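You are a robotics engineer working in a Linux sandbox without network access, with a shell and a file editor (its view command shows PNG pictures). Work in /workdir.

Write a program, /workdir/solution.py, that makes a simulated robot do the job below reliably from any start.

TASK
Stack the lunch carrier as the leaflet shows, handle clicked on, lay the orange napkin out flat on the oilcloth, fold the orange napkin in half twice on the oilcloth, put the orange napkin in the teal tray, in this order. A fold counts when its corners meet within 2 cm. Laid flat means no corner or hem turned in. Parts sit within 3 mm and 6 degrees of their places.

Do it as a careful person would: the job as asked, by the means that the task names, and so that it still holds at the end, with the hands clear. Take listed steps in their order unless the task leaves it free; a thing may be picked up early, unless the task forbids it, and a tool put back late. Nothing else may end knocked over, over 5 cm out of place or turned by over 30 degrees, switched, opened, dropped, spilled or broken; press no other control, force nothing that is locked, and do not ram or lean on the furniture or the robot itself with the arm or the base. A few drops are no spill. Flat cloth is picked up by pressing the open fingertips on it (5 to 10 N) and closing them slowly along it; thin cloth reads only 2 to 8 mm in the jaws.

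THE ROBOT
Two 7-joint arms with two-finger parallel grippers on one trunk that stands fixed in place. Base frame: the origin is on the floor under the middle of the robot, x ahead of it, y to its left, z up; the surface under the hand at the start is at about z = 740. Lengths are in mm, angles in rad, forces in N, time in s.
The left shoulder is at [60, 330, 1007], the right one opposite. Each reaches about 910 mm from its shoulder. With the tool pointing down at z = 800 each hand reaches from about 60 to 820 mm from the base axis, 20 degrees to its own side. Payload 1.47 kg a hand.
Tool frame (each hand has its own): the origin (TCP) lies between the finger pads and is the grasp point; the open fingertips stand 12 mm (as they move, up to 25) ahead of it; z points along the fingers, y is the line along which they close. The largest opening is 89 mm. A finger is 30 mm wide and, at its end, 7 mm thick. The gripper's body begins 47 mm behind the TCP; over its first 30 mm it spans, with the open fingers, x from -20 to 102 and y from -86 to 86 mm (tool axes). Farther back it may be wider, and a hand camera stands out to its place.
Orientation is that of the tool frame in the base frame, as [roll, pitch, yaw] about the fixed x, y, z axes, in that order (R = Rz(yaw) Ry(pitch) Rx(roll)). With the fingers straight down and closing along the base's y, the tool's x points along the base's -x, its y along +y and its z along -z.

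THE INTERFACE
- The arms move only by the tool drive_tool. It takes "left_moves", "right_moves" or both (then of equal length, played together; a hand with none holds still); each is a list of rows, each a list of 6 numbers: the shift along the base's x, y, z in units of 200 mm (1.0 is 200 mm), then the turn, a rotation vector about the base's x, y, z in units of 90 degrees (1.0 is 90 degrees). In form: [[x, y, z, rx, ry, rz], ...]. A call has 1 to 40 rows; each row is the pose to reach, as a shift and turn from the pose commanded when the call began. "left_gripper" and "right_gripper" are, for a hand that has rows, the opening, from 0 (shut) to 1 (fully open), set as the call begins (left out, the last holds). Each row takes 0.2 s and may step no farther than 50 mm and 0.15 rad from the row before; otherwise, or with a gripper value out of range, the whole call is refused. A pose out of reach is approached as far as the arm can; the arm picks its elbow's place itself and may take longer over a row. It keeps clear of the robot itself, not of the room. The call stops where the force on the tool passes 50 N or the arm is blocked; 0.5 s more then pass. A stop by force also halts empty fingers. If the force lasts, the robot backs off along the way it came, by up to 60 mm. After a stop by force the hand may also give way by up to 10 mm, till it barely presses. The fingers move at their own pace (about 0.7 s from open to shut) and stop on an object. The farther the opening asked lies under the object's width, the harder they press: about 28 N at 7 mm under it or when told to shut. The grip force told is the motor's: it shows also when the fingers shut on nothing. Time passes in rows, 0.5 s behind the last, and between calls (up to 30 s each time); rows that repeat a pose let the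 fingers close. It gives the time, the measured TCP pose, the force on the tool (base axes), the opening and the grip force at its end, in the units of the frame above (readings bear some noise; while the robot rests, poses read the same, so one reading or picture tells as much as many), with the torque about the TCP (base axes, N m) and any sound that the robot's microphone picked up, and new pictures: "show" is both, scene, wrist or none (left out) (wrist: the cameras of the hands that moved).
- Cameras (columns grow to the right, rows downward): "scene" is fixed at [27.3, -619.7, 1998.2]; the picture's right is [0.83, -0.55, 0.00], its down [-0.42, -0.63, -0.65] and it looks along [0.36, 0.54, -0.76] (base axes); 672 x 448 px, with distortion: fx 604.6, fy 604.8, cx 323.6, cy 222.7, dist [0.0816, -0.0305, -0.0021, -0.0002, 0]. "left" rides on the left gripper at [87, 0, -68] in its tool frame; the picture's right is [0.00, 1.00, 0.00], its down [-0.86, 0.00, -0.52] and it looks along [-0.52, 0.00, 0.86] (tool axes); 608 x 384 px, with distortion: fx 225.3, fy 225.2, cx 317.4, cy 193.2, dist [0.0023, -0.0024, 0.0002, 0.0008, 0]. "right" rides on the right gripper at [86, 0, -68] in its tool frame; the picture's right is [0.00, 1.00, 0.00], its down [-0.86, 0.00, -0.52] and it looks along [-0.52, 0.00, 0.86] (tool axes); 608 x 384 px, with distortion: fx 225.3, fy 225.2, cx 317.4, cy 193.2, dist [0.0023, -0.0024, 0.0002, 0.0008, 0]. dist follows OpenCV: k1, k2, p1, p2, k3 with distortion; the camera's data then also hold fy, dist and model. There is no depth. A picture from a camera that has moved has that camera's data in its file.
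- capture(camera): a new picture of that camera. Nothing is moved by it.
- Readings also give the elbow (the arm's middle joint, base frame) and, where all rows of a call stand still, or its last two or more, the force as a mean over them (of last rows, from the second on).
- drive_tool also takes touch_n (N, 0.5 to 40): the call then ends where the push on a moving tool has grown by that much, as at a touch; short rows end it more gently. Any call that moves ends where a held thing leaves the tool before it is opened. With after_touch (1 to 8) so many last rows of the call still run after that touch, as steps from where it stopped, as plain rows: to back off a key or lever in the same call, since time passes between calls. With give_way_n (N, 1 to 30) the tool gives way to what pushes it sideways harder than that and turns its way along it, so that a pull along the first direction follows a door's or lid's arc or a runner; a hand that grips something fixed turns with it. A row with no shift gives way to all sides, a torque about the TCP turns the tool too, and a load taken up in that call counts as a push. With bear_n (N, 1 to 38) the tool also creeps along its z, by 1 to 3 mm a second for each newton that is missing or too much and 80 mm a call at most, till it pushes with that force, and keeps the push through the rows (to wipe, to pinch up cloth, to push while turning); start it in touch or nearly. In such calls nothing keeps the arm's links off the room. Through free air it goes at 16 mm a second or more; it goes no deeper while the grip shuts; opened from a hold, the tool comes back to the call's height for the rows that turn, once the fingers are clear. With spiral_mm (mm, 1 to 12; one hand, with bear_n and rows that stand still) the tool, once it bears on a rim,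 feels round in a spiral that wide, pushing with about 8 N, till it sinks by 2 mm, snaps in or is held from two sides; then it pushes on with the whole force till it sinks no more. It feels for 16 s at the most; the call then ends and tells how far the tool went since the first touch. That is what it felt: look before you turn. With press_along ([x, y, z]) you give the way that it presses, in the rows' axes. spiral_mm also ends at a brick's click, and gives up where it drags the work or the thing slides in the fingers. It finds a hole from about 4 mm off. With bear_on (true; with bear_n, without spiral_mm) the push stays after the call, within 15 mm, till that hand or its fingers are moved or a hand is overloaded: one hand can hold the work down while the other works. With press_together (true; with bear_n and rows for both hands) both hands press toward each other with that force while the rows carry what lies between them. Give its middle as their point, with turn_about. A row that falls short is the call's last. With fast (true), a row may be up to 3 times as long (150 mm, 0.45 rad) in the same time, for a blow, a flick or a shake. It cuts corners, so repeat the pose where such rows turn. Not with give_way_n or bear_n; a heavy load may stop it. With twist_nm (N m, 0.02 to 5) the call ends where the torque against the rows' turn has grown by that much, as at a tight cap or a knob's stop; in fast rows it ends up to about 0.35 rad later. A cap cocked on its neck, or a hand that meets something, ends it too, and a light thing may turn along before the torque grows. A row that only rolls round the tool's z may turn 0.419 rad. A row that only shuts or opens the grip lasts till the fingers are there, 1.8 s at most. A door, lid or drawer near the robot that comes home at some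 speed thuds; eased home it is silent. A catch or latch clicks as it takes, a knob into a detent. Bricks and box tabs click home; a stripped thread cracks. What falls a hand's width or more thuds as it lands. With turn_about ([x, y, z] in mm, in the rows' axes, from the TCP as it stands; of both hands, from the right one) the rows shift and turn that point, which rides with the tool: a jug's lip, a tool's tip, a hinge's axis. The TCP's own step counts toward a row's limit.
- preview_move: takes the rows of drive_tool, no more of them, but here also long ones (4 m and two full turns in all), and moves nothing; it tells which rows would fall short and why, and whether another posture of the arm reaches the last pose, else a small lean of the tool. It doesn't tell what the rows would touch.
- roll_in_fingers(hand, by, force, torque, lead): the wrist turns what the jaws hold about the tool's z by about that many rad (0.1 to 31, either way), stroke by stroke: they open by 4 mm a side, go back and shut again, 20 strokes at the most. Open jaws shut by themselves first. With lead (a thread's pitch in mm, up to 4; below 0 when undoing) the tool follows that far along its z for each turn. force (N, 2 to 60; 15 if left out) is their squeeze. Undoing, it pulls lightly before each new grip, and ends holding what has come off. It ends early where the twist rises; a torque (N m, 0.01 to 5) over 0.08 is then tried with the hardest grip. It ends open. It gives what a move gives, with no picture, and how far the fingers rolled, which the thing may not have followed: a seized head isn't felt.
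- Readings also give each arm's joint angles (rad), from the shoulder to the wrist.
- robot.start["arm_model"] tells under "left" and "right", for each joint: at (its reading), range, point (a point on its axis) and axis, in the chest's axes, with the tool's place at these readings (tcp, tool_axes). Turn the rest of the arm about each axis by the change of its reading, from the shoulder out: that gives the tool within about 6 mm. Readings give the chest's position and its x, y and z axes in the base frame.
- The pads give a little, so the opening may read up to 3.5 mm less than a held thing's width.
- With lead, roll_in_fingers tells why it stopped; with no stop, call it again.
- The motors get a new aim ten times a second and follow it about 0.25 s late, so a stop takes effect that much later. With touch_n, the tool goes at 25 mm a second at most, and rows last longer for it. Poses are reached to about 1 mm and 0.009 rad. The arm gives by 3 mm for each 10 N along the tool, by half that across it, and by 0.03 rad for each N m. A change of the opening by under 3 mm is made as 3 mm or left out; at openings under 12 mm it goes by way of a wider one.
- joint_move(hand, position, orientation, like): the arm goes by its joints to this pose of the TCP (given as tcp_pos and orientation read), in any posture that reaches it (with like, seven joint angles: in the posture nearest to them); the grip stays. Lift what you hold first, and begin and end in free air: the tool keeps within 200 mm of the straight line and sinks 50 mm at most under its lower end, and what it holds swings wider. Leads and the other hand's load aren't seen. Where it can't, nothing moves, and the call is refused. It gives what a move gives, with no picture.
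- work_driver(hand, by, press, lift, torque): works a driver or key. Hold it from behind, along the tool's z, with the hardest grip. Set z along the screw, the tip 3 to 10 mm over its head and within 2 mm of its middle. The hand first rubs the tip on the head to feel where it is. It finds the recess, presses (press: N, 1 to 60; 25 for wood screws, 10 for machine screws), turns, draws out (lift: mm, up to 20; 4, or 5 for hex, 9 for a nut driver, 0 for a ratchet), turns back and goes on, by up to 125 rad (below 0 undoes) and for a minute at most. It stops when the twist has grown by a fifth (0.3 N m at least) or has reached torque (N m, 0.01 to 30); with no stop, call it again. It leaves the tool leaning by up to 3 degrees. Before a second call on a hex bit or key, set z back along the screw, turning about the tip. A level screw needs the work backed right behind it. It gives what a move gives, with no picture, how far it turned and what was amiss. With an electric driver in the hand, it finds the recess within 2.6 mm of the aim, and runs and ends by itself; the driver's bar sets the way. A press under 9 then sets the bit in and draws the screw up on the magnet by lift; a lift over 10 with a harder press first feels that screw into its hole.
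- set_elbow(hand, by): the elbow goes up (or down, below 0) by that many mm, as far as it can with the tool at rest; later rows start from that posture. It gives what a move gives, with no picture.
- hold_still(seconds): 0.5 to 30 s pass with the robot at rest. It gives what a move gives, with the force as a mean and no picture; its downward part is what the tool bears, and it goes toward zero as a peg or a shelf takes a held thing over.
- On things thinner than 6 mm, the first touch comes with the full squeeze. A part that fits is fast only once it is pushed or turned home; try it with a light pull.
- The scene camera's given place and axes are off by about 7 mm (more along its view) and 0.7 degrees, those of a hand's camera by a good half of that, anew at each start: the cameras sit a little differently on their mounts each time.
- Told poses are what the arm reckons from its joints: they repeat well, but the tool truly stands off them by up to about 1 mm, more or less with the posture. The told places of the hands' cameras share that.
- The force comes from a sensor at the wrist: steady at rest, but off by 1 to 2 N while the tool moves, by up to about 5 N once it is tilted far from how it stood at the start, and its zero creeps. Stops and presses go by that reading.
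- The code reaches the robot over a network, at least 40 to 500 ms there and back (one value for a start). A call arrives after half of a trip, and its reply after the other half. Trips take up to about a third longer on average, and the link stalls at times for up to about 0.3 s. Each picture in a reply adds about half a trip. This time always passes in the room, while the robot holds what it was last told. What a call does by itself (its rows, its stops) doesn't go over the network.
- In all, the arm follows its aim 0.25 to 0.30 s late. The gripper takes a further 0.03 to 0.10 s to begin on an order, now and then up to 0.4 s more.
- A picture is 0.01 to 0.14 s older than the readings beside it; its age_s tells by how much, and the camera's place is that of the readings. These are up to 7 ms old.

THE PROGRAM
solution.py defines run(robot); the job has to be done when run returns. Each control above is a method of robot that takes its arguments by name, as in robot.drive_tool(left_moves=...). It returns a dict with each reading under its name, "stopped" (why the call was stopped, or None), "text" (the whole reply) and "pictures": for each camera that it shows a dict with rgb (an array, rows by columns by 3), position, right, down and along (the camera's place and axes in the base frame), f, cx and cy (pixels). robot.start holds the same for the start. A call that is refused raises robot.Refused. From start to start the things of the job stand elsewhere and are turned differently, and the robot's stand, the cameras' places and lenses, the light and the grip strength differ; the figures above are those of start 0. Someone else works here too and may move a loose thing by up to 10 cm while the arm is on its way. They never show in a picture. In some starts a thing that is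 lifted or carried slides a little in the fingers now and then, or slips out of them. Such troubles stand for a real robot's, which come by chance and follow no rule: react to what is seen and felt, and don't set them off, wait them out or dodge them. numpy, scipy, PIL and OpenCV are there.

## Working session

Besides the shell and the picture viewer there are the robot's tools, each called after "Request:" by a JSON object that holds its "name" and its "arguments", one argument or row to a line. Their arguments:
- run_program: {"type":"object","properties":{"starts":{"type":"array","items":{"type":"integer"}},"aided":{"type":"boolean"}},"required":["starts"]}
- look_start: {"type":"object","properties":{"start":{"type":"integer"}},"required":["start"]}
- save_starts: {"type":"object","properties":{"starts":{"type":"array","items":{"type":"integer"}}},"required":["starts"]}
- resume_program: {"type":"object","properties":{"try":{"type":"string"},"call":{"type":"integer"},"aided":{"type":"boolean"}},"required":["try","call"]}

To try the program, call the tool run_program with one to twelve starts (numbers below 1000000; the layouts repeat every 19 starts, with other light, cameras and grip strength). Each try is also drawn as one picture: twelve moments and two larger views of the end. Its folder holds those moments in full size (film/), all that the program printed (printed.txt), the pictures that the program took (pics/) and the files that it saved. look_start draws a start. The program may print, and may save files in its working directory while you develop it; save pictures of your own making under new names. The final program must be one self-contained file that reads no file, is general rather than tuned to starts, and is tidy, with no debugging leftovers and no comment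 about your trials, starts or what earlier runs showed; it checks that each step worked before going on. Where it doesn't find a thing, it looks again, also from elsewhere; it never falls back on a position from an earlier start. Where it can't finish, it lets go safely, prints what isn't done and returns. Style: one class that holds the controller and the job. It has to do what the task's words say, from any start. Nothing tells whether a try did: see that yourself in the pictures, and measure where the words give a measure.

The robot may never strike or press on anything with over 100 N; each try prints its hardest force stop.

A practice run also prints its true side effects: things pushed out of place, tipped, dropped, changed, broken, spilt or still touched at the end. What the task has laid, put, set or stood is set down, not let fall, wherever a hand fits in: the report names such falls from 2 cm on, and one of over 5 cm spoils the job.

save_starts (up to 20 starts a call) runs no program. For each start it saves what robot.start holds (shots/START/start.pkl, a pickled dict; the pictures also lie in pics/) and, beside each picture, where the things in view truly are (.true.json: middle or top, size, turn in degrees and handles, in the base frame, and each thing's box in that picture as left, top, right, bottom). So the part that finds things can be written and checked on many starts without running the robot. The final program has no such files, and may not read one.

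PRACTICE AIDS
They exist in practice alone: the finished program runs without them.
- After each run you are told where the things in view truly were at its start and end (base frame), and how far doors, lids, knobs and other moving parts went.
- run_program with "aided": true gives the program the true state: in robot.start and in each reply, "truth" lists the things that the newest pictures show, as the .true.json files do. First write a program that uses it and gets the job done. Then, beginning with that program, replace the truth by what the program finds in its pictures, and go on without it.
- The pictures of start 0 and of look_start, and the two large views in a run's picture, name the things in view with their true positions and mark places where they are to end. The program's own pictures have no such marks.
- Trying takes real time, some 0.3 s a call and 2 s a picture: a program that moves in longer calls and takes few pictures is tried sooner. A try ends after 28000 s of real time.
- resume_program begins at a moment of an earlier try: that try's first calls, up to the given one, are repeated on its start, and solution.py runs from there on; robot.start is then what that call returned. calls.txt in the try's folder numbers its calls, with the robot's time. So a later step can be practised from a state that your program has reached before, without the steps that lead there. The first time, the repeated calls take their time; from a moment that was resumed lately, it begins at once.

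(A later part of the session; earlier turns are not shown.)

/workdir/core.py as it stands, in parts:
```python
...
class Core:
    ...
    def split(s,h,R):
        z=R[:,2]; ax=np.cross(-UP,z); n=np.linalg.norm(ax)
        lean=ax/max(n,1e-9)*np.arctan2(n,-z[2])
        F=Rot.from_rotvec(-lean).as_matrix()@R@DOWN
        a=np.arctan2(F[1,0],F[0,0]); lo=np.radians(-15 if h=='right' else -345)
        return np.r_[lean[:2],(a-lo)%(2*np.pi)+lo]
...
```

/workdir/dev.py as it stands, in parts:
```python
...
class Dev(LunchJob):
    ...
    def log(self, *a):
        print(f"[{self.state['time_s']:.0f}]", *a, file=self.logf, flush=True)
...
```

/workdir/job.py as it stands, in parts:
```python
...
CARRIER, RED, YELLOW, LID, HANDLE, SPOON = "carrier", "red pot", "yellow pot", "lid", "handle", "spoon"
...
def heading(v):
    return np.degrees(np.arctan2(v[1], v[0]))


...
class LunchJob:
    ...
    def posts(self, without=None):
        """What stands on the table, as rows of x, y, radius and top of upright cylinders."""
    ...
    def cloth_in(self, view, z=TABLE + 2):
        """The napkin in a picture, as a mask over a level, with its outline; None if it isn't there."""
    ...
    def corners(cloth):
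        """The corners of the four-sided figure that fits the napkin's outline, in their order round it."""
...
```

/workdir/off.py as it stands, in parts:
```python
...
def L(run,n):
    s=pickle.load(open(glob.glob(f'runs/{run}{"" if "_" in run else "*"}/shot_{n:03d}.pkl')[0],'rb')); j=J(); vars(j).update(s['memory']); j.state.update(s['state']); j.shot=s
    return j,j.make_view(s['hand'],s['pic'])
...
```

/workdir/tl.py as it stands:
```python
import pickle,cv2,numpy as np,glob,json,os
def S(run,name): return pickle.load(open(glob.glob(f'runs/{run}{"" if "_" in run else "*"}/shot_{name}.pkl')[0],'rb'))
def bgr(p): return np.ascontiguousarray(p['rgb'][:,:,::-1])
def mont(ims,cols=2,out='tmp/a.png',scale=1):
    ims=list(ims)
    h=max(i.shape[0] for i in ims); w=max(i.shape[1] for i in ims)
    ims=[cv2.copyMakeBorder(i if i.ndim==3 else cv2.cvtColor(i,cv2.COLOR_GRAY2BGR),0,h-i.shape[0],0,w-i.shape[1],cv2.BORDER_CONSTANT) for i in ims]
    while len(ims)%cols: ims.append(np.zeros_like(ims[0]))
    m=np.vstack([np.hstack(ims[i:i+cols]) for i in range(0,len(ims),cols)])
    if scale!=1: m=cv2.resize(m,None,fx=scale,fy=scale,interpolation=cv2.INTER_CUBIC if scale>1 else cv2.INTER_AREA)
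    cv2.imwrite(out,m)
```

```bash
cd /workdir && cat src/20_camera.py && sed -n 95,200p src/40_parts.py && cat off.py
```

```text
    # ---------------------------------------------------------------- pictures

    def make_view(self, hand, picture):
        left, _, right = np.linalg.svd(np.column_stack([picture["right"], picture["down"], picture["along"]]))
        told = vec(*picture["position"]), left @ right
        view = SimpleNamespace(
            hand=hand, told=told, pose=nudged(told, self.mount[hand]), tool=self.pose(hand), gap=self.gap(hand),
            image=cv2.GaussianBlur(picture["rgb"].astype(np.float32), (0, 0), 0.7), dist=vec(*picture["dist"]),
            matrix=np.array([[picture["f"], 0, picture["cx"]], [0, picture["fy"], picture["cy"]], [0, 0, 1.0]]))
        view.free = self.beside_fingers(view)
        return view

    def look(self, hand):
        return self.make_view(hand, self.robot.capture(camera=hand)["pictures"][hand])

    def lookout(self, hand, target, height, rotation):
        """Tool pose at a height from which the hand's camera looks at a target, as nearly as the arm can."""
        eye, along = rotation @ CAMERA_PLACE, rotation @ CAMERA_ALONG
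        return self.within_reach(hand, (target + along * (height + eye[2] - target[2]) / along[2] - eye, rotation))

    def look_at(self, hand, target, height, rotation, **options):
        self.travel(hand, self.lookout(hand, target, height, rotation), **options)
        return self.look(hand)

    @staticmethod
    def project(view, points):
        q = (points - view.pose[0]) @ view.pose[1]
        x, y = (np.clip(q[..., k] / np.maximum(q[..., 2], 1e-3), -2.5, 2.5) for k in (0, 1))
        k1, k2, p1, p2 = view.dist[:4]
        r2 = x * x + y * y
        radial = 1 + k1 * r2 + k2 * r2 * r2
        bent = np.stack([x * radial + 2 * p1 * x * y + p2 * (r2 + 2 * x * x),
                         y * radial + 2 * p2 * x * y + p1 * (r2 + 2 * y * y)], -1)
        return bent * np.diag(view.matrix)[:2] + view.matrix[:2, 2]

    @staticmethod
    def rays(view, pixels):
        flat = cv2.undistortPoints(np.asarray(pixels, float).reshape(-1, 1, 2), view.matrix, view.dist)[:, 0]
        return unit(np.column_stack([flat, np.ones(len(flat))]) @ view.pose[1].T)

    def on_level(self, view, pixels, z):
        rays = self.rays(view, pixels)
        return view.pose[0] + rays * ((z - view.pose[0][2]) / np.minimum(rays[:, 2:], -1e-3))

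    @staticmethod
    def pick(image, pixels):
        """Values of an image at pixels of any array shape; zero outside it."""
        flat = pixels.reshape(-1, 2).astype(np.float32)
        padded = np.pad(flat, ((0, -len(flat) % 256), (0, 0))).reshape(-1, 256, 2)
        values = cv2.remap(image, padded, None, cv2.INTER_LINEAR).reshape(-1, *image.shape[2:])
        return values[:len(flat)].reshape(pixels.shape[:-1] + image.shape[2:])

    def colours(self, view, points):
        """The colours seen toward points, and which of these are in the picture and clear of the fingers."""
        pixels = self.project(view, points)
        return self.pick(view.image, pixels), self.pick(view.free, pixels) > 0.99

    def gripper_boxes(self, gap):
        """Rough boxes round the fingers and their links, as (x, y, z) ranges in the tool frame."""
        tip, inner = self.tip_length(gap), gap / 2
        boxes = [((-45, 45), (-55, 55), (-240, -88))]
        for side in (1, -1):
            boxes += [((-16, 16), (side * inner, side * (inner + 8)), (tip - 22, tip)),
                      ((-16, 16), (side * inner, side * (inner + 14)), (tip - 45, tip - 22)),
                      ((-20, 20), (side * (inner - 4), side * (inner + 24)), (tip - 62, tip - 45)),
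                      ((-20, 20), (0, side * (inner + 42)), (-88, tip - 62))]
        return boxes

    @lru_cache
    def hand_model(self, gap):
        """Boxes round the gripper and its camera, and points all through them."""
        boxes = self.gripper_boxes(gap) + [((70, 103), (-16, 16), (-88, -47)), ((30, 90), (-12, 12), (-130, -80))]
        return np.array(boxes), np.vstack([box_corners(*(np.linspace(a, b, max(int(abs(b - a) / 18), 1) + 2) for a, b in box))
                                           for box in boxes])

    def beside_fingers(self, view):
        """Mask of the part of a hand's picture that its own gripper leaves free."""
        free = np.ones(view.image.shape[:2], np.uint8)
        for box in self.gripper_boxes(view.gap)[1:] + [((-37, 37), (-40, 40), (-80, -76))]:
            corners = self.project(view, apply(view.tool, box_corners(*box)))
            cv2.fillConvexPoly(free, cv2.convexHull(corners.astype(np.int32)), 0)
        free[-30:] = 0
        return cv2.erode(free, np.ones((7, 7), np.uint8), borderValue=0).astype(np.float32)

    @staticmethod
    def tints(colours):
        """Log ratios of red and of blue to green, and log brightness."""
        log = np.log(colours + 8)
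        return log[..., 0] - log[..., 1], log[..., 2] - log[..., 1], log[..., 1]

    def top_view(self, view, z):
        """A level over the table as a grid of spots 2 mm apart, their colours and which of them are in view."""
        spots = grid(np.arange(280, 900, 2), np.arange(-460, 800, 2), z)
        return (spots, *self.colours(view, spots))

    @staticmethod
    def blobs(mask, least):
        """The connected patches of a mask with at least so many cells, the largest first."""
        labels = ndimage.label(ndimage.binary_opening(mask))[0]
        sizes = np.bincount(labels.ravel())
        return [labels == k for k in np.argsort(-sizes) if k and sizes[k] >= least]

    # ---------------------------------------------------------------- the oilcloth, and the cameras' mounts

    def yellow(self, colours):
        red, blue, light = self.tints(colours)
        return (red > -0.12) & (red < 0.26) & (blue < -0.55 - red) & (light > 4.0)

    def find_dots(self, view):
        """Centres of the oilcloth's dots in a picture."""
        ground = cv2.medianBlur(view.image.astype(np.uint8), 13).astype(np.float32)
        red, blue, _ = self.tints(ground)
        inside = ndimage.binary_erosion((abs(red - 0.07) < 0.22) & (blue < -0.4) & (view.free > 0), iterations=6)
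        rise = view.image[..., 2] - ground[..., 2]
        dots = []
        for v, u in zip(*np.nonzero(inside & (rise > 12) & (rise == ndimage.maximum_filter(rise, 9)))):
            patch = rise[v - 6:v + 7, u - 6:u + 7] - 0.4 * rise[v, u]
            labels = ndimage.label(patch > 0)[0]
            blob = labels == labels[6, 6]
            if blob[1:-1, 1:-1].sum() == blob.sum():
                dots.append(vec(u - 6, v - 6) + ndimage.center_of_mass(blob * patch)[::-1])
        return np.array(dots)

    def camera_from_dots(self, view):
        """The camera's pose in the frame of the dot lattice, and the cells of the dots; None if they are too few."""
        dots = self.find_dots(view)
        if len(dots) < 20:
            return None
        spots = self.on_level(view, dots, TABLE)
        links = (spots[:, None] - spots[None]).reshape(-1, 3)
        links = links[abs(norm(links) - DOT_PITCH.mean()) < 5]
        angle = np.degrees(np.angle(np.sum((links[:, 0] + 1j * links[:, 1]) ** 4))) / 4
        results = []
        for yaw in (angle, angle + 90):
            seed = spots[np.argmin(norm(spots - np.median(spots, 0)))]
            trial = SimpleNamespace(**vars(view))
            trial.pose = chain(inverse((seed, turn(UP, yaw))), view.pose)
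            for radius, tolerance in ((100, 9), (150, 6), (400, 5), (400, 1.5)):
                flat = self.on_level(trial, dots, 0)[:, :2]
                cells = np.round(flat / DOT_PITCH)
                good = (norm(flat) < radius) & (norm(flat - cells * DOT_PITCH) < tolerance)
                if good.sum() < 8:
                    break
                points, start = np.column_stack([cells * DOT_PITCH, 0 * cells[:, 0]])[good], trial.pose

                def misfit(change):
                    trial.pose = nudged(start, change)
                    return (self.project(trial, points) - dots[good]).ravel()

                fit = least_squares(misfit, np.zeros(6), loss="cauchy", f_scale=0.4, x_scale="jac")
                trial.pose = nudged(start, fit.x)
            else:
                results.append((np.median(abs(fit.fun)) * len(dots) / good.sum(), good.sum(), trial.pose, cells[good]))
        best = min(results, key=lambda result: result[0], default=None)
        return best[2:] if best and best[0] < 0.4 and best[1] >= 18 else None

    def solve_mounts(self, sightings):
        """Fit both cameras' mounting errors and the oilcloth's pose to (view, camera pose on the lattice, cells)."""
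        def lattice(view, seen, mount):
            return chain(nudged(view.told, mount), inverse(seen))

        def mounts(x):
            return {LEFT: x[:6], RIGHT: x[6:12]}

        def misfit(x):
            errors = [x[:12] / np.tile([10, 10, 10, 0.03, 0.03, 0.03], 2)]
            for view, seen, _ in sightings:
                eye = nudged(view.told, mounts(x)[view.hand])
                tilt = Rotation.from_matrix(turn(UP, -x[14]) @ eye[1] @ seen[1].T)
                half_turn = turn(UP, 180 * round(tilt.magnitude() / np.pi))
                offset = turn(UP, -x[14]) @ (eye[0] - vec(x[12], x[13], TABLE)) - half_turn @ seen[0]
                errors += [np.r_[wrap(offset[:2], DOT_PITCH), offset[2]] / 0.6,
                           (tilt * Rotation.from_matrix(half_turn)).as_rotvec() / 0.001]
            return np.concatenate(errors)

        first = lattice(*sightings[0][:2], np.zeros(6))
        x = np.r_[np.zeros(12), first[0][:2], wrap(heading(first[1][:, 0]), 180)]
        x = least_squares(misfit, x, loss="soft_l1", f_scale=2, x_scale="jac").x
        self.mount = mounts(x)
        frame = vec(x[12], x[13], TABLE), turn(UP, x[14])
        cells = np.vstack([
            np.round(apply(chain(inverse(frame), lattice(view, seen, self.mount[view.hand])),
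                           np.column_stack([own * DOT_PITCH, 0 * own[:, 0]]))[:, :2] / DOT_PITCH)
            for view, seen, own in sightings])
        middle = [max(range(-8, 9), key=lambda k: np.sum(abs(column - k) <= 4)) for column in cells.T]
        self.oilcloth = apply(frame, np.r_[middle * DOT_PITCH, 0]), frame[1]

    def calibrate(self):
        """Find the oilcloth and learn from its dots how the cameras sit on the hands."""
        self.move_both({hand: [(at_height(self.pose(hand)[0], SAFE_HEIGHT + 30), facing(180))] for hand in OTHER},
                       {hand: 0 for hand in OTHER})
        for target in (vec(540, 300, TABLE), vec(540, 100, TABLE), vec(540, 520, TABLE)):
            spots, colours, seen = self.top_view(self.look_at(LEFT, target, 1060, facing(180, 20)), TABLE)
            cloth = self.blobs(self.yellow(colours) & seen, 10000)
            if cloth:
                break
        else:
            raise RuntimeError("the oilcloth wasn't found")
        middle, sightings = spots[cloth[0]].mean(0), []
        for hand, views in CALIBRATION_VIEWS.items():
            for x, y, yaw, pitch in views:
                view = self.look_at(hand, middle + (x, y, 0), SAFE_HEIGHT, facing(yaw, pitch))
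                seen = self.camera_from_dots(view)
                if seen:
                    sightings.append((view, *seen))
                if sum(sighting[0].hand == hand for sighting in sightings) == 3:
                    break
            if hand == LEFT:
                self.park(hand)
        if {sighting[0].hand for sighting in sightings} != {LEFT, RIGHT}:
            raise RuntimeError("the oilcloth's dots couldn't be made out")
        self.solve_mounts(sightings)

        if self.edge_hits(view, pose, shape(self.carrier_edges()[0], body_height=whole.body_height), 1).weight.sum() < 30:
            return None
        sides = [pose, (pose[0], pose[1] @ turn(UP, 180))]
        marks = [self.socket_mark(view, side, whole.body_height) for side in sides]
        if CARRIER in self.parts or max(marks) > 0.25:
            return sides[int(marks[1] > marks[0] + 0.25)]
        return None

    def strips(self, view, z, matches, length):
        """Middle and heading of each narrow patch of about this length whose tints match."""
        spots, colours, seen = self.top_view(view, z)
        red, blue, _ = self.tints(colours)
        wood = seen & (red > 0.08) & (red < 0.36) & (blue > -0.62) & (blue < -0.28)
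        if not wood.any():
            return
        for blob in self.blobs(matches(red - np.median(red[wood]), blue - np.median(blue[wood])) & seen, length):
            points = spots[blob] - spots[blob].mean(0)
            along, across = np.linalg.svd(points, full_matrices=False)[2][:2]
            ends = np.percentile(points @ along, (0, 100))
            if 0.9 < np.ptp(ends) / length < 1.25 and np.ptp(points @ across) < 40:
                yield spots[blob].mean(0) + along * ends.mean(), heading(along)

    def spot_handle(self, view):
        """The handle, standing on its caps or lying on either side."""
        def reddish(red, blue):
            return (red > 0.06) & (red < 0.42) & (red + blue > 0.12)

        for middle, yaw in self.strips(view, TABLE + 18, reddish, 154):
            options = []
            for roll, height in ((0, 22), (90, 9), (-90, 9)):
                rotation = turn(UP, yaw) @ turn(X, roll)
                pose = at_height(middle, TABLE + height) - 22 * rotation[:, 2], rotation
                pose = self.fit_shape([view], pose, BAR, self.lying(pose), (8, 5, 3, 2))
                caps = self.colours(view, apply(pose, box_corners((-71, -65, 65, 71), [0], (4, 7, 10))) + 5 * UP)
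                red, blue, _ = self.tints(caps[0])
                shine = np.mean((red < 0.15) & (blue > -0.3) & caps[1]) if roll else 0.45
                if self.support([view], pose, BAR, 1.5) > 0.55:
                    options.append((shine, roll, pose))
            if options:
                return max(options)[2]
        return None

    def spot_spoon(self, view):
        for middle, yaw in self.strips(view, TABLE + 6, lambda red, blue: (red < -0.4) & (blue < 0.1), 86):
            for along in (toward(yaw), -toward(yaw)):
                pose = at_height(middle - 43 * along, TABLE + 6), axes(along, np.cross(UP, along))
                bowl, seen = self.colours(view, apply(pose, box_corners((-9, 9), [0], (116, 128, 140))))
                red, blue, _ = self.tints(bowl)
                if np.mean((abs(red) < 0.15) & (blue > -0.3) & seen) > 0.6:
                    return self.fit_shape([view], pose, SHAPES[SPOON], self.lying(pose))
        return None

    @staticmethod
    def lying(pose):
        """How far a part that rests on the table in this pose may be off, along and about its own axes."""
        upright = abs(pose[1][2]) > 0.7
        return np.r_[np.where(upright, 0.3, 20), np.where(upright, 10, 0.02)]

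    def socket_mark(self, view, pose, body_height):
        """How clearly the socket's dark mouth shows where a pose of the carrier has it."""
        hits = self.edge_hits(view, pose, shape(SOCKET.edges, body_height=body_height), 1.5)
        return np.quantile(hits.weight, 0.3)

    def spot(self, name, view):
        """Look for a part anywhere in a picture and note its pose; returns whether it was found."""
        finders = {CARRIER: self.spot_carrier, LID: self.spot_lid, HANDLE: self.spot_handle, SPOON: self.spot_spoon}
        pose = finders[name](view) if name in finders else self.spot_pot(view, name)
        if pose:
            self.parts[name] = self.fit_shape([view], pose, self.shape_of(name), self.lying(pose), (3, 2, 1.5))
        return bool(pose)

    def track(self, name, view, least=0.58):
        """Refine a part's pose from a picture; returns whether it is still about where it was."""
        view, outline = self.past_load(view), self.shape_of(name)
        pose = self.fit_shape([view], self.parts[name], outline, np.minimum(self.lying(self.parts[name]), 2))
        there = self.support([view], pose, outline) > least
        if there:
            self.parts[name] = pose
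        return there

    def notice(self, name, view):
        """Note a part's new place if a picture happens to show that it has been moved."""
        known = self.parts[name]
        if self.spot(name, view) and norm(self.parts[name][0] - known[0]) < 5:
            self.parts[name] = known

    def glance(self, name, hand, places):
        """Look for a part at each (x, y, yaw of the camera) till it is found; returns whether it was."""
        self.clear_for(hand)
        return any(self.spot(name, self.look_at(hand, vec(x, y, TABLE), 1040, facing(yaw, 20), gap=0))
                   for x, y, yaw in places)

    def around(self, name):
        """Places to look at so that a part shows beside the fingers, from several sides."""
        return [(*(self.parts[name][0] + 60 * toward(yaw))[:2], yaw) for yaw in (180, 120, 240)]

    def search(self, name, hand=RIGHT):
        """Look for a part where it was last seen, then all over the table."""
        if not self.glance(name, hand, (self.around(name) if name in self.parts else []) + SEARCH_VIEWS):
            raise RuntimeError(f"the {name} wasn't found")

from tl import *
import subprocess,types,glob as G
open('job.py','w').write(''.join(open(f).read() for f in sorted(G.glob('src/*.py'))))
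from job import *
np.set_printoptions(precision=2,suppress=True,linewidth=170)
def J(): return LunchJob(types.SimpleNamespace(start={}))
def VW(j,s,h):
    j.state.update(s['state']); return j.make_view(h,s['pic'])
def img(v): return np.ascontiguousarray(v.image[:,:,::-1]).clip(0,255).astype(np.uint8)
def calib(run):
    j=J(); si=[]
    for n in 'calL0 calL1 calL2 calR0 calR1 calR2 survey car red yel'.split():
        v=VW(j,S(run,n),LEFT if 'L' in n else RIGHT); r=j.camera_from_dots(v)
        if r: si.append((v,*r))
    j.solve_mounts(si); j.si=si; return j
import os
def cal(run):
    f=f'tmp/cal_{run}.pkl'
    if not os.path.exists(f):
        j=calib(run); pickle.dump((j.mount,j.oilcloth),open(f,'wb'))
    j=J(); j.mount,j.oilcloth=pickle.load(open(f,'rb')); return j
def over(j,v,pose,sh,half=90,k=3,centre=None,span=1.5):
    _,px,n,seen=j.trace(v,pose,sh); h=j.edge_hits(v,pose,sh,span)
    u=j.project(v,apply(pose,sh.edges[:,:3].mean(0)) if centre is None else centre); u=np.clip(u,0,[608,384]); x0,y0=int(u[0])-half,int(u[1])-half
    im=cv2.copyMakeBorder(img(v),300,300,300,300,0)[y0+300:y0+300+2*half,x0+300:x0+300+2*half]
    im=cv2.resize(im,None,fx=k,fy=k,interpolation=cv2.INTER_CUBIC)
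    for p,s,w in zip((px-[x0,y0]+.5)*k-.5,seen,h.weight):
        if s: cv2.circle(im,(int(round(p[0])),int(round(p[1]))),1,(0,255,0) if w>.5 else (255,0,255),-1)
    return im
RUNS=[f'007_start{k}' for k in (4,8,12,13,15,16,25,28)]
def TR(run): return pickle.load(open(f'runs/{run}/truth.pkl','rb'))
def L(run,n):
    s=pickle.load(open(glob.glob(f'runs/{run}{"" if "_" in run else "*"}/shot_{n:03d}.pkl')[0],'rb')); j=J(); vars(j).update(s['memory']); j.state.update(s['state']); j.shot=s
    return j,j.make_view(s['hand'],s['pic'])
def film(run,ns,cols=3,scale=1,**k):
    ims=[]
    for n in ns:
        j,v=L(run,n); im=bgr(j.shot['pic']); cv2.putText(im,f"{n} {v.hand[0]} {j.shot['who'][-40:]}",(5,378),0,0.5,(0,0,255),1); ims.append(im)
    mont(ims,cols,scale=scale,**k)
def top(j,v,x=(280,800),y=(-60,660),outline=True,truth=True,z=TABLE+2):
    spots,col,seen=j.top_view(v,z)
    a=np.ascontiguousarray(col[...,::-1].clip(0,255).astype(np.uint8))
    c=j.cloth_in(v) if outline else None
    if c:
        for p in c.outline[::2]: a[int((p[0]-280)/2),int((p[1]+460)/2)]=(255,0,0)
    a=np.ascontiguousarray(a[(x[0]-280)//2:(x[1]-280)//2,(y[0]+460)//2:(y[1]+460)//2][::-1,::-1])
    t={t['name']:t for t in j.shot.get('truth') or []}.get('orange napkin')
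    if truth and t:
        for k,p in enumerate(t['own_corners']):
            u=(int((y[1]-p[1])/2),int((x[1]-p[0])/2)); cv2.circle(a,u,3,(0,255,0),1); cv2.putText(a,str(k),(u[0]+3,u[1]-3),0,0.4,(0,80,0),1)
    return a
def shots(run,key=''):
    out=[]
    for f in sorted(glob.glob(f'runs/{run}/shot_*.pkl')):
        if key in pickle.load(open(f,'rb'))['who']: out.append(int(f[-7:-4]))
    return out
def tops(runs,key,cols=None,scale=1,skip=0,**k):
    rows=[[top(*L(r,n),**k) for n in shots(r,key)[skip:]] for r in runs]
    w=cols or max(map(len,rows)); ims=[]
    for row in rows: ims+=row+[np.zeros((1,1,3),np.uint8)]*(-len(row)%w)
    mont(ims,w,scale=scale)
def crops(run,ns,cols=4,box=(170,130,440,330),scale=1.6):
    ims=[]
    for n in ns:
        j,v=L(run,n); im=np.ascontiguousarray(bgr(j.shot['pic'])[box[1]:box[3],box[0]:box[2]]); cv2.putText(im,f"{n}{v.hand[0]}",(3,12),0,0.4,(255,0,0),1); ims.append(im)
    mont(ims,cols,scale=scale)
def scenes(run,ns=None,cols=3,box=(130,60,400,330),scale=2):
    fs=sorted(glob.glob(f'runs/{run}/pics/*scene.png')); fs=fs if ns is None else [fs[n] for n in ns]
    mont([cv2.imread(f)[box[1]:box[3],box[0]:box[2]] for f in fs],cols,scale=scale)
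def parse(j,v,x=(280,780),y=(20,560),k=1.5,z=TABLE+2,label=''):
    sp=grid(np.arange(x[1],x[0],-2/k),np.arange(y[1],y[0],-2/k),z); col,_=j.colours(v,sp); a=np.ascontiguousarray(col[...,::-1].clip(0,255).astype(np.uint8))
    P=lambda p:(int(round((y[1]-p[1])*k/2)),int(round((x[1]-p[0])*k/2)))
    c=j.cloth_in(v,z)
    if c:
        for p in c.outline[::2]: cv2.circle(a,P(p),0,(255,0,0))
        for n,f in enumerate(j.facets(c)):
            for (i,m),s in f.items():
                cv2.circle(a,P(s[0]),2,(0,0,0),-1)
                for key in ((i+1,m),(i,m+1)):
                    if key in f: cv2.line(a,P(s[0]),P(f[key][0]),[(0,0,0),(160,0,0),(0,120,0),(160,0,160)][n%4])
        for h in j.hems(c):
            cv2.polylines(a,[np.array([P(p) for p in h.points])],False,(255,0,255) if h.true>0.7 else (0,0,255),2 if h.true>0.4 else 1)
            for e,ok in zip((0,-1),h.corners):
                if ok: cv2.circle(a,P(h.points[e]),5,(255,0,255),1)
    t={t['name']:t for t in j.shot.get('truth') or []}.get('orange napkin')
    for n,p in enumerate(t['own_corners'] if t else []): cv2.circle(a,P(p),2,(0,255,0) if p[2]<743 else (255,255,0),-1)
    cv2.putText(a,label+('' if c and c.whole else ' cut'),(3,12),0,0.45,(255,255,255),1)
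    return a
def seq(runs,key='see_napkin',cols=9,k=0.8,skip=0,upto=99,x=(280,760),y=(-210,330)):
    ims=[]
    for r in runs:
        ns=shots(r,key); ns=[n for n in ns if n+1 not in ns or L(r,n+1)[0].state['time_s']-L(r,n)[0].state['time_s']>15][skip:upto]; row=[]
        for n in ns:
            j,v=L(r,n); oy=j.oilcloth[0][1]; ox=j.oilcloth[0][0]-540; a=parse(j,v,x=(x[0]+ox,x[1]+ox),y=(oy+y[0],oy+y[1]),k=k,label=f'{r[9:]}:{n} {getattr(j,"kind","")[:5]}'); row.append(a)
        ims+=row+[np.zeros((1,1,3),np.uint8)]*(-len(row)%cols)
    mont(ims,cols)
def zoom(items,cols=4,k=2.6,x=(-215,185),y=(-160,220),over=False):
    ims=[]
    for r,n in items:
        j,v=L(r,n); O=j.oilcloth[0]; xx=(O[0]+x[0],O[0]+x[1]); yy=(O[1]+y[0],O[1]+y[1])
        if over: ims.append(parse(j,v,x=xx,y=yy,k=k,label=f'{r}:{n}')); continue
        v.image=j.shot['pic']['rgb'].astype(np.float32)
        sp=grid(np.arange(xx[1],xx[0],-2/k),np.arange(yy[1],yy[0],-2/k),TABLE+2); col,_=j.colours(v,sp); a=np.ascontiguousarray((1.25*col[...,::-1]).clip(0,255).astype(np.uint8))
        t={t['name']:t for t in j.shot.get('truth') or []}.get('orange napkin')
        for p in t['own_corners'] if t else []: cv2.circle(a,(int((yy[1]-p[1])*k/2),int((xx[1]-p[0])*k/2)),2,(0,255,0) if p[2]<742 else (255,255,0),-1)
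        cv2.putText(a,f'{r}:{n} {getattr(j,"kind","")} {getattr(j,"note","")}',(3,12),0,0.45,(255,255,255),1); ims.append(a)
    mont(ims,cols)
def recs(run):
    out=[]
    for l in open(f'runs/{run}/log.txt'):
        if ' REC ' in l:
            p=[x.strip() for x in l.split(' REC ')[1].split('|')]; out.append(dict(run=run,tag=p[0],kind=p[1],note=p[2],open=float(p[3].split()[1]),shot=int(p[4].split()[1])))
    return out
def after(r):
    """the last picture of the look that follows a record"""
    n=r['shot']; t=L(r['run'],n)[0].state['time_s']
    while os.path.exists(f"runs/{r['run']}/shot_{n+1:03d}.pkl") and L(r['run'],n+1)[0].state['time_s']-t<9: n+=1
    return n
def tiles(rs,cols=6,k=1.6,x=(-235,175),y=(-165,225),name='tmp/a.png'):
    ims=[]
    for r in rs:
        if r is None: ims.append(np.zeros((1,1,3),np.uint8)); continue
        j,v=L(r['run'],after(r)); O=j.oilcloth[0]; xx=(O[0]+x[0],O[0]+x[1]); yy=(O[1]+y[0],O[1]+y[1])
        v.image=j.shot['pic']['rgb'].astype(np.float32)
        sp=grid(np.arange(xx[1],xx[0],-2/k),np.arange(yy[1],yy[0],-2/k),TABLE+2); col,_=j.colours(v,sp); col*=150/np.percentile(col[...,0],80); a=np.ascontiguousarray((1.15*col[...,::-1]).clip(0,255).astype(np.uint8))
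        t={t['name']:t for t in j.shot.get('truth') or []}.get('orange napkin')
        for p in t['own_corners'] if t else []: cv2.circle(a,(int((yy[1]-p[1])*k/2),int((xx[1]-p[0])*k/2)),2,(0,255,0) if p[2]<742 else (255,255,0),-1)
        cv2.putText(a,f"{r['run'][9:]}:{r['tag']} {r['open']} {r['kind'][-12:]} {r['note'][:18]}",(2,11),0,0.38,(255,255,255),1); ims.append(a)
    mont(ims,cols)
def allrecs(n): return [r for d in sorted(glob.glob(f'runs/{n}_*')) for r in recs(d[5:])]
def close(items,k=2.6,half=150,cols=6):
    ims=[]
    for r,n in items:
        j,v=L(r,n); t={t['name']:t for t in j.shot.get('truth') or []}.get('orange napkin'); m=np.array(t['centre']) if t else j.napkin
        v.image=j.shot['pic']['rgb'].astype(np.float32); xx=(m[0]-half,m[0]+half); yy=(m[1]-half,m[1]+half)
        sp=grid(np.arange(xx[1],xx[0],-2/k),np.arange(yy[1],yy[0],-2/k),TABLE+5); col,_=j.colours(v,sp); a=np.ascontiguousarray((1.2*col[...,::-1]).clip(0,255).astype(np.uint8))
        for p in t['own_corners'] if t else []: cv2.circle(a,(int((yy[1]-p[1])*k/2),int((xx[1]-p[0])*k/2)),2,(0,255,0) if p[2]<743 else (255,255,0),-1)
        cv2.putText(a,f'{r}:{n}',(3,12),0,0.45,(255,255,255),1); ims.append(a)
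    mont(ims,min(cols,len(ims)))
def story(r,wrist=(),scene=slice(None),cols=4,box=(150,100,330,235),k=2.4):
    ims=[]
    for f in sorted(glob.glob(f'runs/{r}/pics/*scene.png'))[scene]: ims.append(cv2.resize(cv2.imread(f)[box[1]:box[3],box[0]:box[2]],None,fx=k,fy=k,interpolation=cv2.INTER_CUBIC))
    for n in wrist:
        j,v=L(r,n); ims.append(cv2.resize(bgr(j.shot['pic'])[90:360,130:490],None,fx=1.2,fy=1.2,interpolation=cv2.INTER_CUBIC))
    mont(ims,cols)
```

```bash
cd /workdir && cat > t12.py <<'EOF'
from off import *
for d in sorted(glob.glob('runs/048_*')):
    r=d[5:]
    for l in open(d+'/log.txt'):
        if 'SEEN 2' in l:
            n=int(l.split()[-1]); j,v=L(r,n); c=j.cloth_in(v); q=j.corners(c); O=j.oilcloth[0]; P=j.posts()
            print(r,n,'O',O[:2].round(),'car',(j.parts[CARRIER][0]-O)[:2].round(),'%.0f'%heading(j.parts[CARRIER][1][:,0]),'left post %.0f'%((P[:,1]+P[:,2]).max()-O[1]),'tray',(j.tray[0]-O)[:2].round(),'%.0f'%heading(j.tray[1][:,0]),(q-O)[:,:2].round().astype(int).tolist())
EOF
python t12.py; ./lg 048_start38 2>/dev/null | grep -n -E "put_in_tray|FOLD|SEEN" | head -20
```

```text
048_start38 55 O [540. 270.] car [   8. -231.] 179 left post -175 tray [149. 320.] 0 [[-88, -130], [69, -130], [82, 178], [-74, 185]]
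048_start39 60 O [540. 319.] car [  20. -293.] 86 left post -210 tray [150. 319.] 0 [[-113, 151], [-86, -162], [69, -147], [42, 161]]
048_start40 51 O [540. 320.] car [  21. -284.] 85 left post -201 tray [152. 319.] 0 [[-149, 154], [-101, -160], [52, -135], [6, 168]]
048_start41 45 O [540. 320.] car [  31. -296.] 85 left post -213 tray [152. 321.] 0 [[-86, -152], [68, -152], [77, 156], [-79, 163]]
048_start43 50 O [540. 319.] car [  26. -298.] 91 left post -215 tray [151. 319.] 0 [[-72, -159], [82, -157], [82, 155], [-72, 155]]
048_start43 62 O [540. 319.] car [  26. -298.] 91 left post -215 tray [151. 319.] 0 [[-115, 148], [-91, -168], [55, -153], [45, 153]]
048_start44 50 O [540. 270.] car [  26. -282.] 92 left post -199 tray [150. 320.] 0 [[-101, -142], [53, -143], [77, 165], [-81, 170]]
048_start44 66 O [540. 270.] car [  26. -282.] 92 left post -199 tray [150. 320.] 0 [[-88, -147], [62, -142], [72, 168], [-83, 168]]
048_start46 44 O [589. 220.] car [  25. -300.] 90 left post -217 tray [151. 320.] 0 [[-113, 148], [-89, -171], [61, -155], [44, 155]]
048_start46 45 O [589. 220.] car [  25. -300.] 90 left post -217 tray [151. 320.] 0 [[-113, 148], [-89, -171], [61, -156], [43, 155]]
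048_start46 46 O [589. 220.] car [  25. -300.] 90 left post -217 tray [151. 320.] 0 [[-113, 148], [-88, -172], [62, -155], [44, 155]]
048_start46 47 O [589. 220.] car [  25. -300.] 90 left post -217 tray [151. 320.] 0 [[-113, 147], [-89, -172], [62, -155], [43, 155]]
048_start46 50 O [589. 220.] car [  25. -300.] 90 left post -217 tray [151. 320.] 0 [[-113, 147], [-88, -171], [64, -156], [44, 157]]
048_start46 51 O [589. 220.] car [  25. -300.] 90 left post -217 tray [151. 320.] 0 [[-113, 147], [-89, -171], [61, -156], [45, 156]]
048_start46 52 O [589. 220.] car [  25. -300.] 90 left post -217 tray [151. 320.] 0 [[-113, 147], [-89, -171], [61, -156], [45, 156]]
048_start46 53 O [589. 220.] car [  25. -300.] 90 left post -217 tray [151. 320.] 0 [[-113, 147], [-89, -171], [61, -156], [46, 156]]
048_start46 70 O [589. 220.] car [  25. -300.] 90 left post -217 tray [151. 320.] 0 [[-112, 157], [-111, -159], [43, -155], [43, 153]]
048_start46 71 O [589. 220.] car [  25. -300.] 90 left post -217 tray [151. 320.] 0 [[-111, 157], [-112, -159], [42, -155], [43, 152]]
048_start46 72 O [589. 220.] car [  25. -300.] 90 left post -217 tray [151. 320.] 0 [[-112, 157], [-111, -159], [42, -155], [43, 152]]
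048_start46 73 O [589. 220.] car [  25. -300.] 90 left post -217 tray [151. 320.] 0 [[-112, 157], [-111, -159], [43, -155], [42, 152]]
048_start47 44 O [540. 319.] car [  26. -270.] 95 left post -187 tray [150. 321.] 0 [[-144, 160], [-103, -149], [50, -123], [7, 185]]
048_start48 52 O [540. 319.] car [  34. -293.] 92 left post -211 tray [151. 319.] 0 [[-109, 161], [-99, -156], [54, -148], [46, 158]]
048_start49 57 O [540. 220.] car [  26. -258.] 87 left post -175 tray [150. 319.] 0 [[-114, 165], [-73, -151], [80, -123], [38, 182]]
184:[273] SEEN 0 share 0.24 flaw None [77.4 262.6 162.2 163.6] shot 39
204:[315] SEEN 0 share 0.43 flaw None [244.9 184.7 319.7 169.4] shot 40
240:[364] SEEN 0 share 0.48 flaw None [208. 117. 311.9 313.4] shot 41
289:[422] SEEN 0 share 0.61 flaw None [234.6 254.8 277.1 207.5] shot 43
329:[472] SEEN 0 share 0.78 flaw None [238.8 283.2 269.8 310.1] shot 45
369:[532] SEEN 0 share 0.94 flaw None [306.7 276.9 303.8 313.6] shot 46
409:[588] SEEN 0 share 0.93 flaw None [309.2 271.2 300.4 321.6] shot 48
423:[609] SEEN 0 share 0.91 flaw None [296.4 303.2 273.5 305. ] shot 49
466:[672] SEEN 0 share 0.92 flaw None [277.3 312.8 283.1 301.6] shot 51
506:[727] SEEN 0 share 1.00 flaw 5.5 [300.8 303.2 315.6 310.2] shot 53
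520:[749] SEEN 1 share 1.00 flaw 6.2 [300.7 302.1 313.8 315.5] shot 54
544:[787] FOLD fold_first r2.0/5 l2.0/0 d [5,10,307,309,316,318] top 756 open 0.51 [[-67,188,1],[-72,179,3],[-85,-129,3],[-80,-127,1]]
548:[797] SEEN 2 share 0.52 flaw None [315.8 157.8 308.5 155.8] shot 55
573:[857] FOLD fold_second l4.1/25 d [3,8,11,12,17,18] top 757 open 0.26 [[-160,-50,2],[-148,-49,6],[-142,-52,1],[-159,-47,2]]
578:[871] SEEN 3 share 0.26 flaw None [157. 163.2 154.1 152.1] shot 56
594:[909] FOLD put_in_tray l6.5/20 d [6,17,17,42,56,58] top 782 open 0.23 [[216,255,1],[218,272,1],[203,312,1],[210,256,1]]
599:[914] SEEN 0 share 0.23 flaw None [139. 161.5 136.1 156. ] shot 60
604:[917] SEEN 0 share 0.23 flaw None [138. 162.1 137.4 155.4] shot 61
609:[920] SEEN 0 share 0.23 flaw None [137.6 162.8 137.1 154.3] shot 62
614:[923] SEEN 0 share 0.23 flaw None [138.4 163.3 135.7 154.6] shot 63
```

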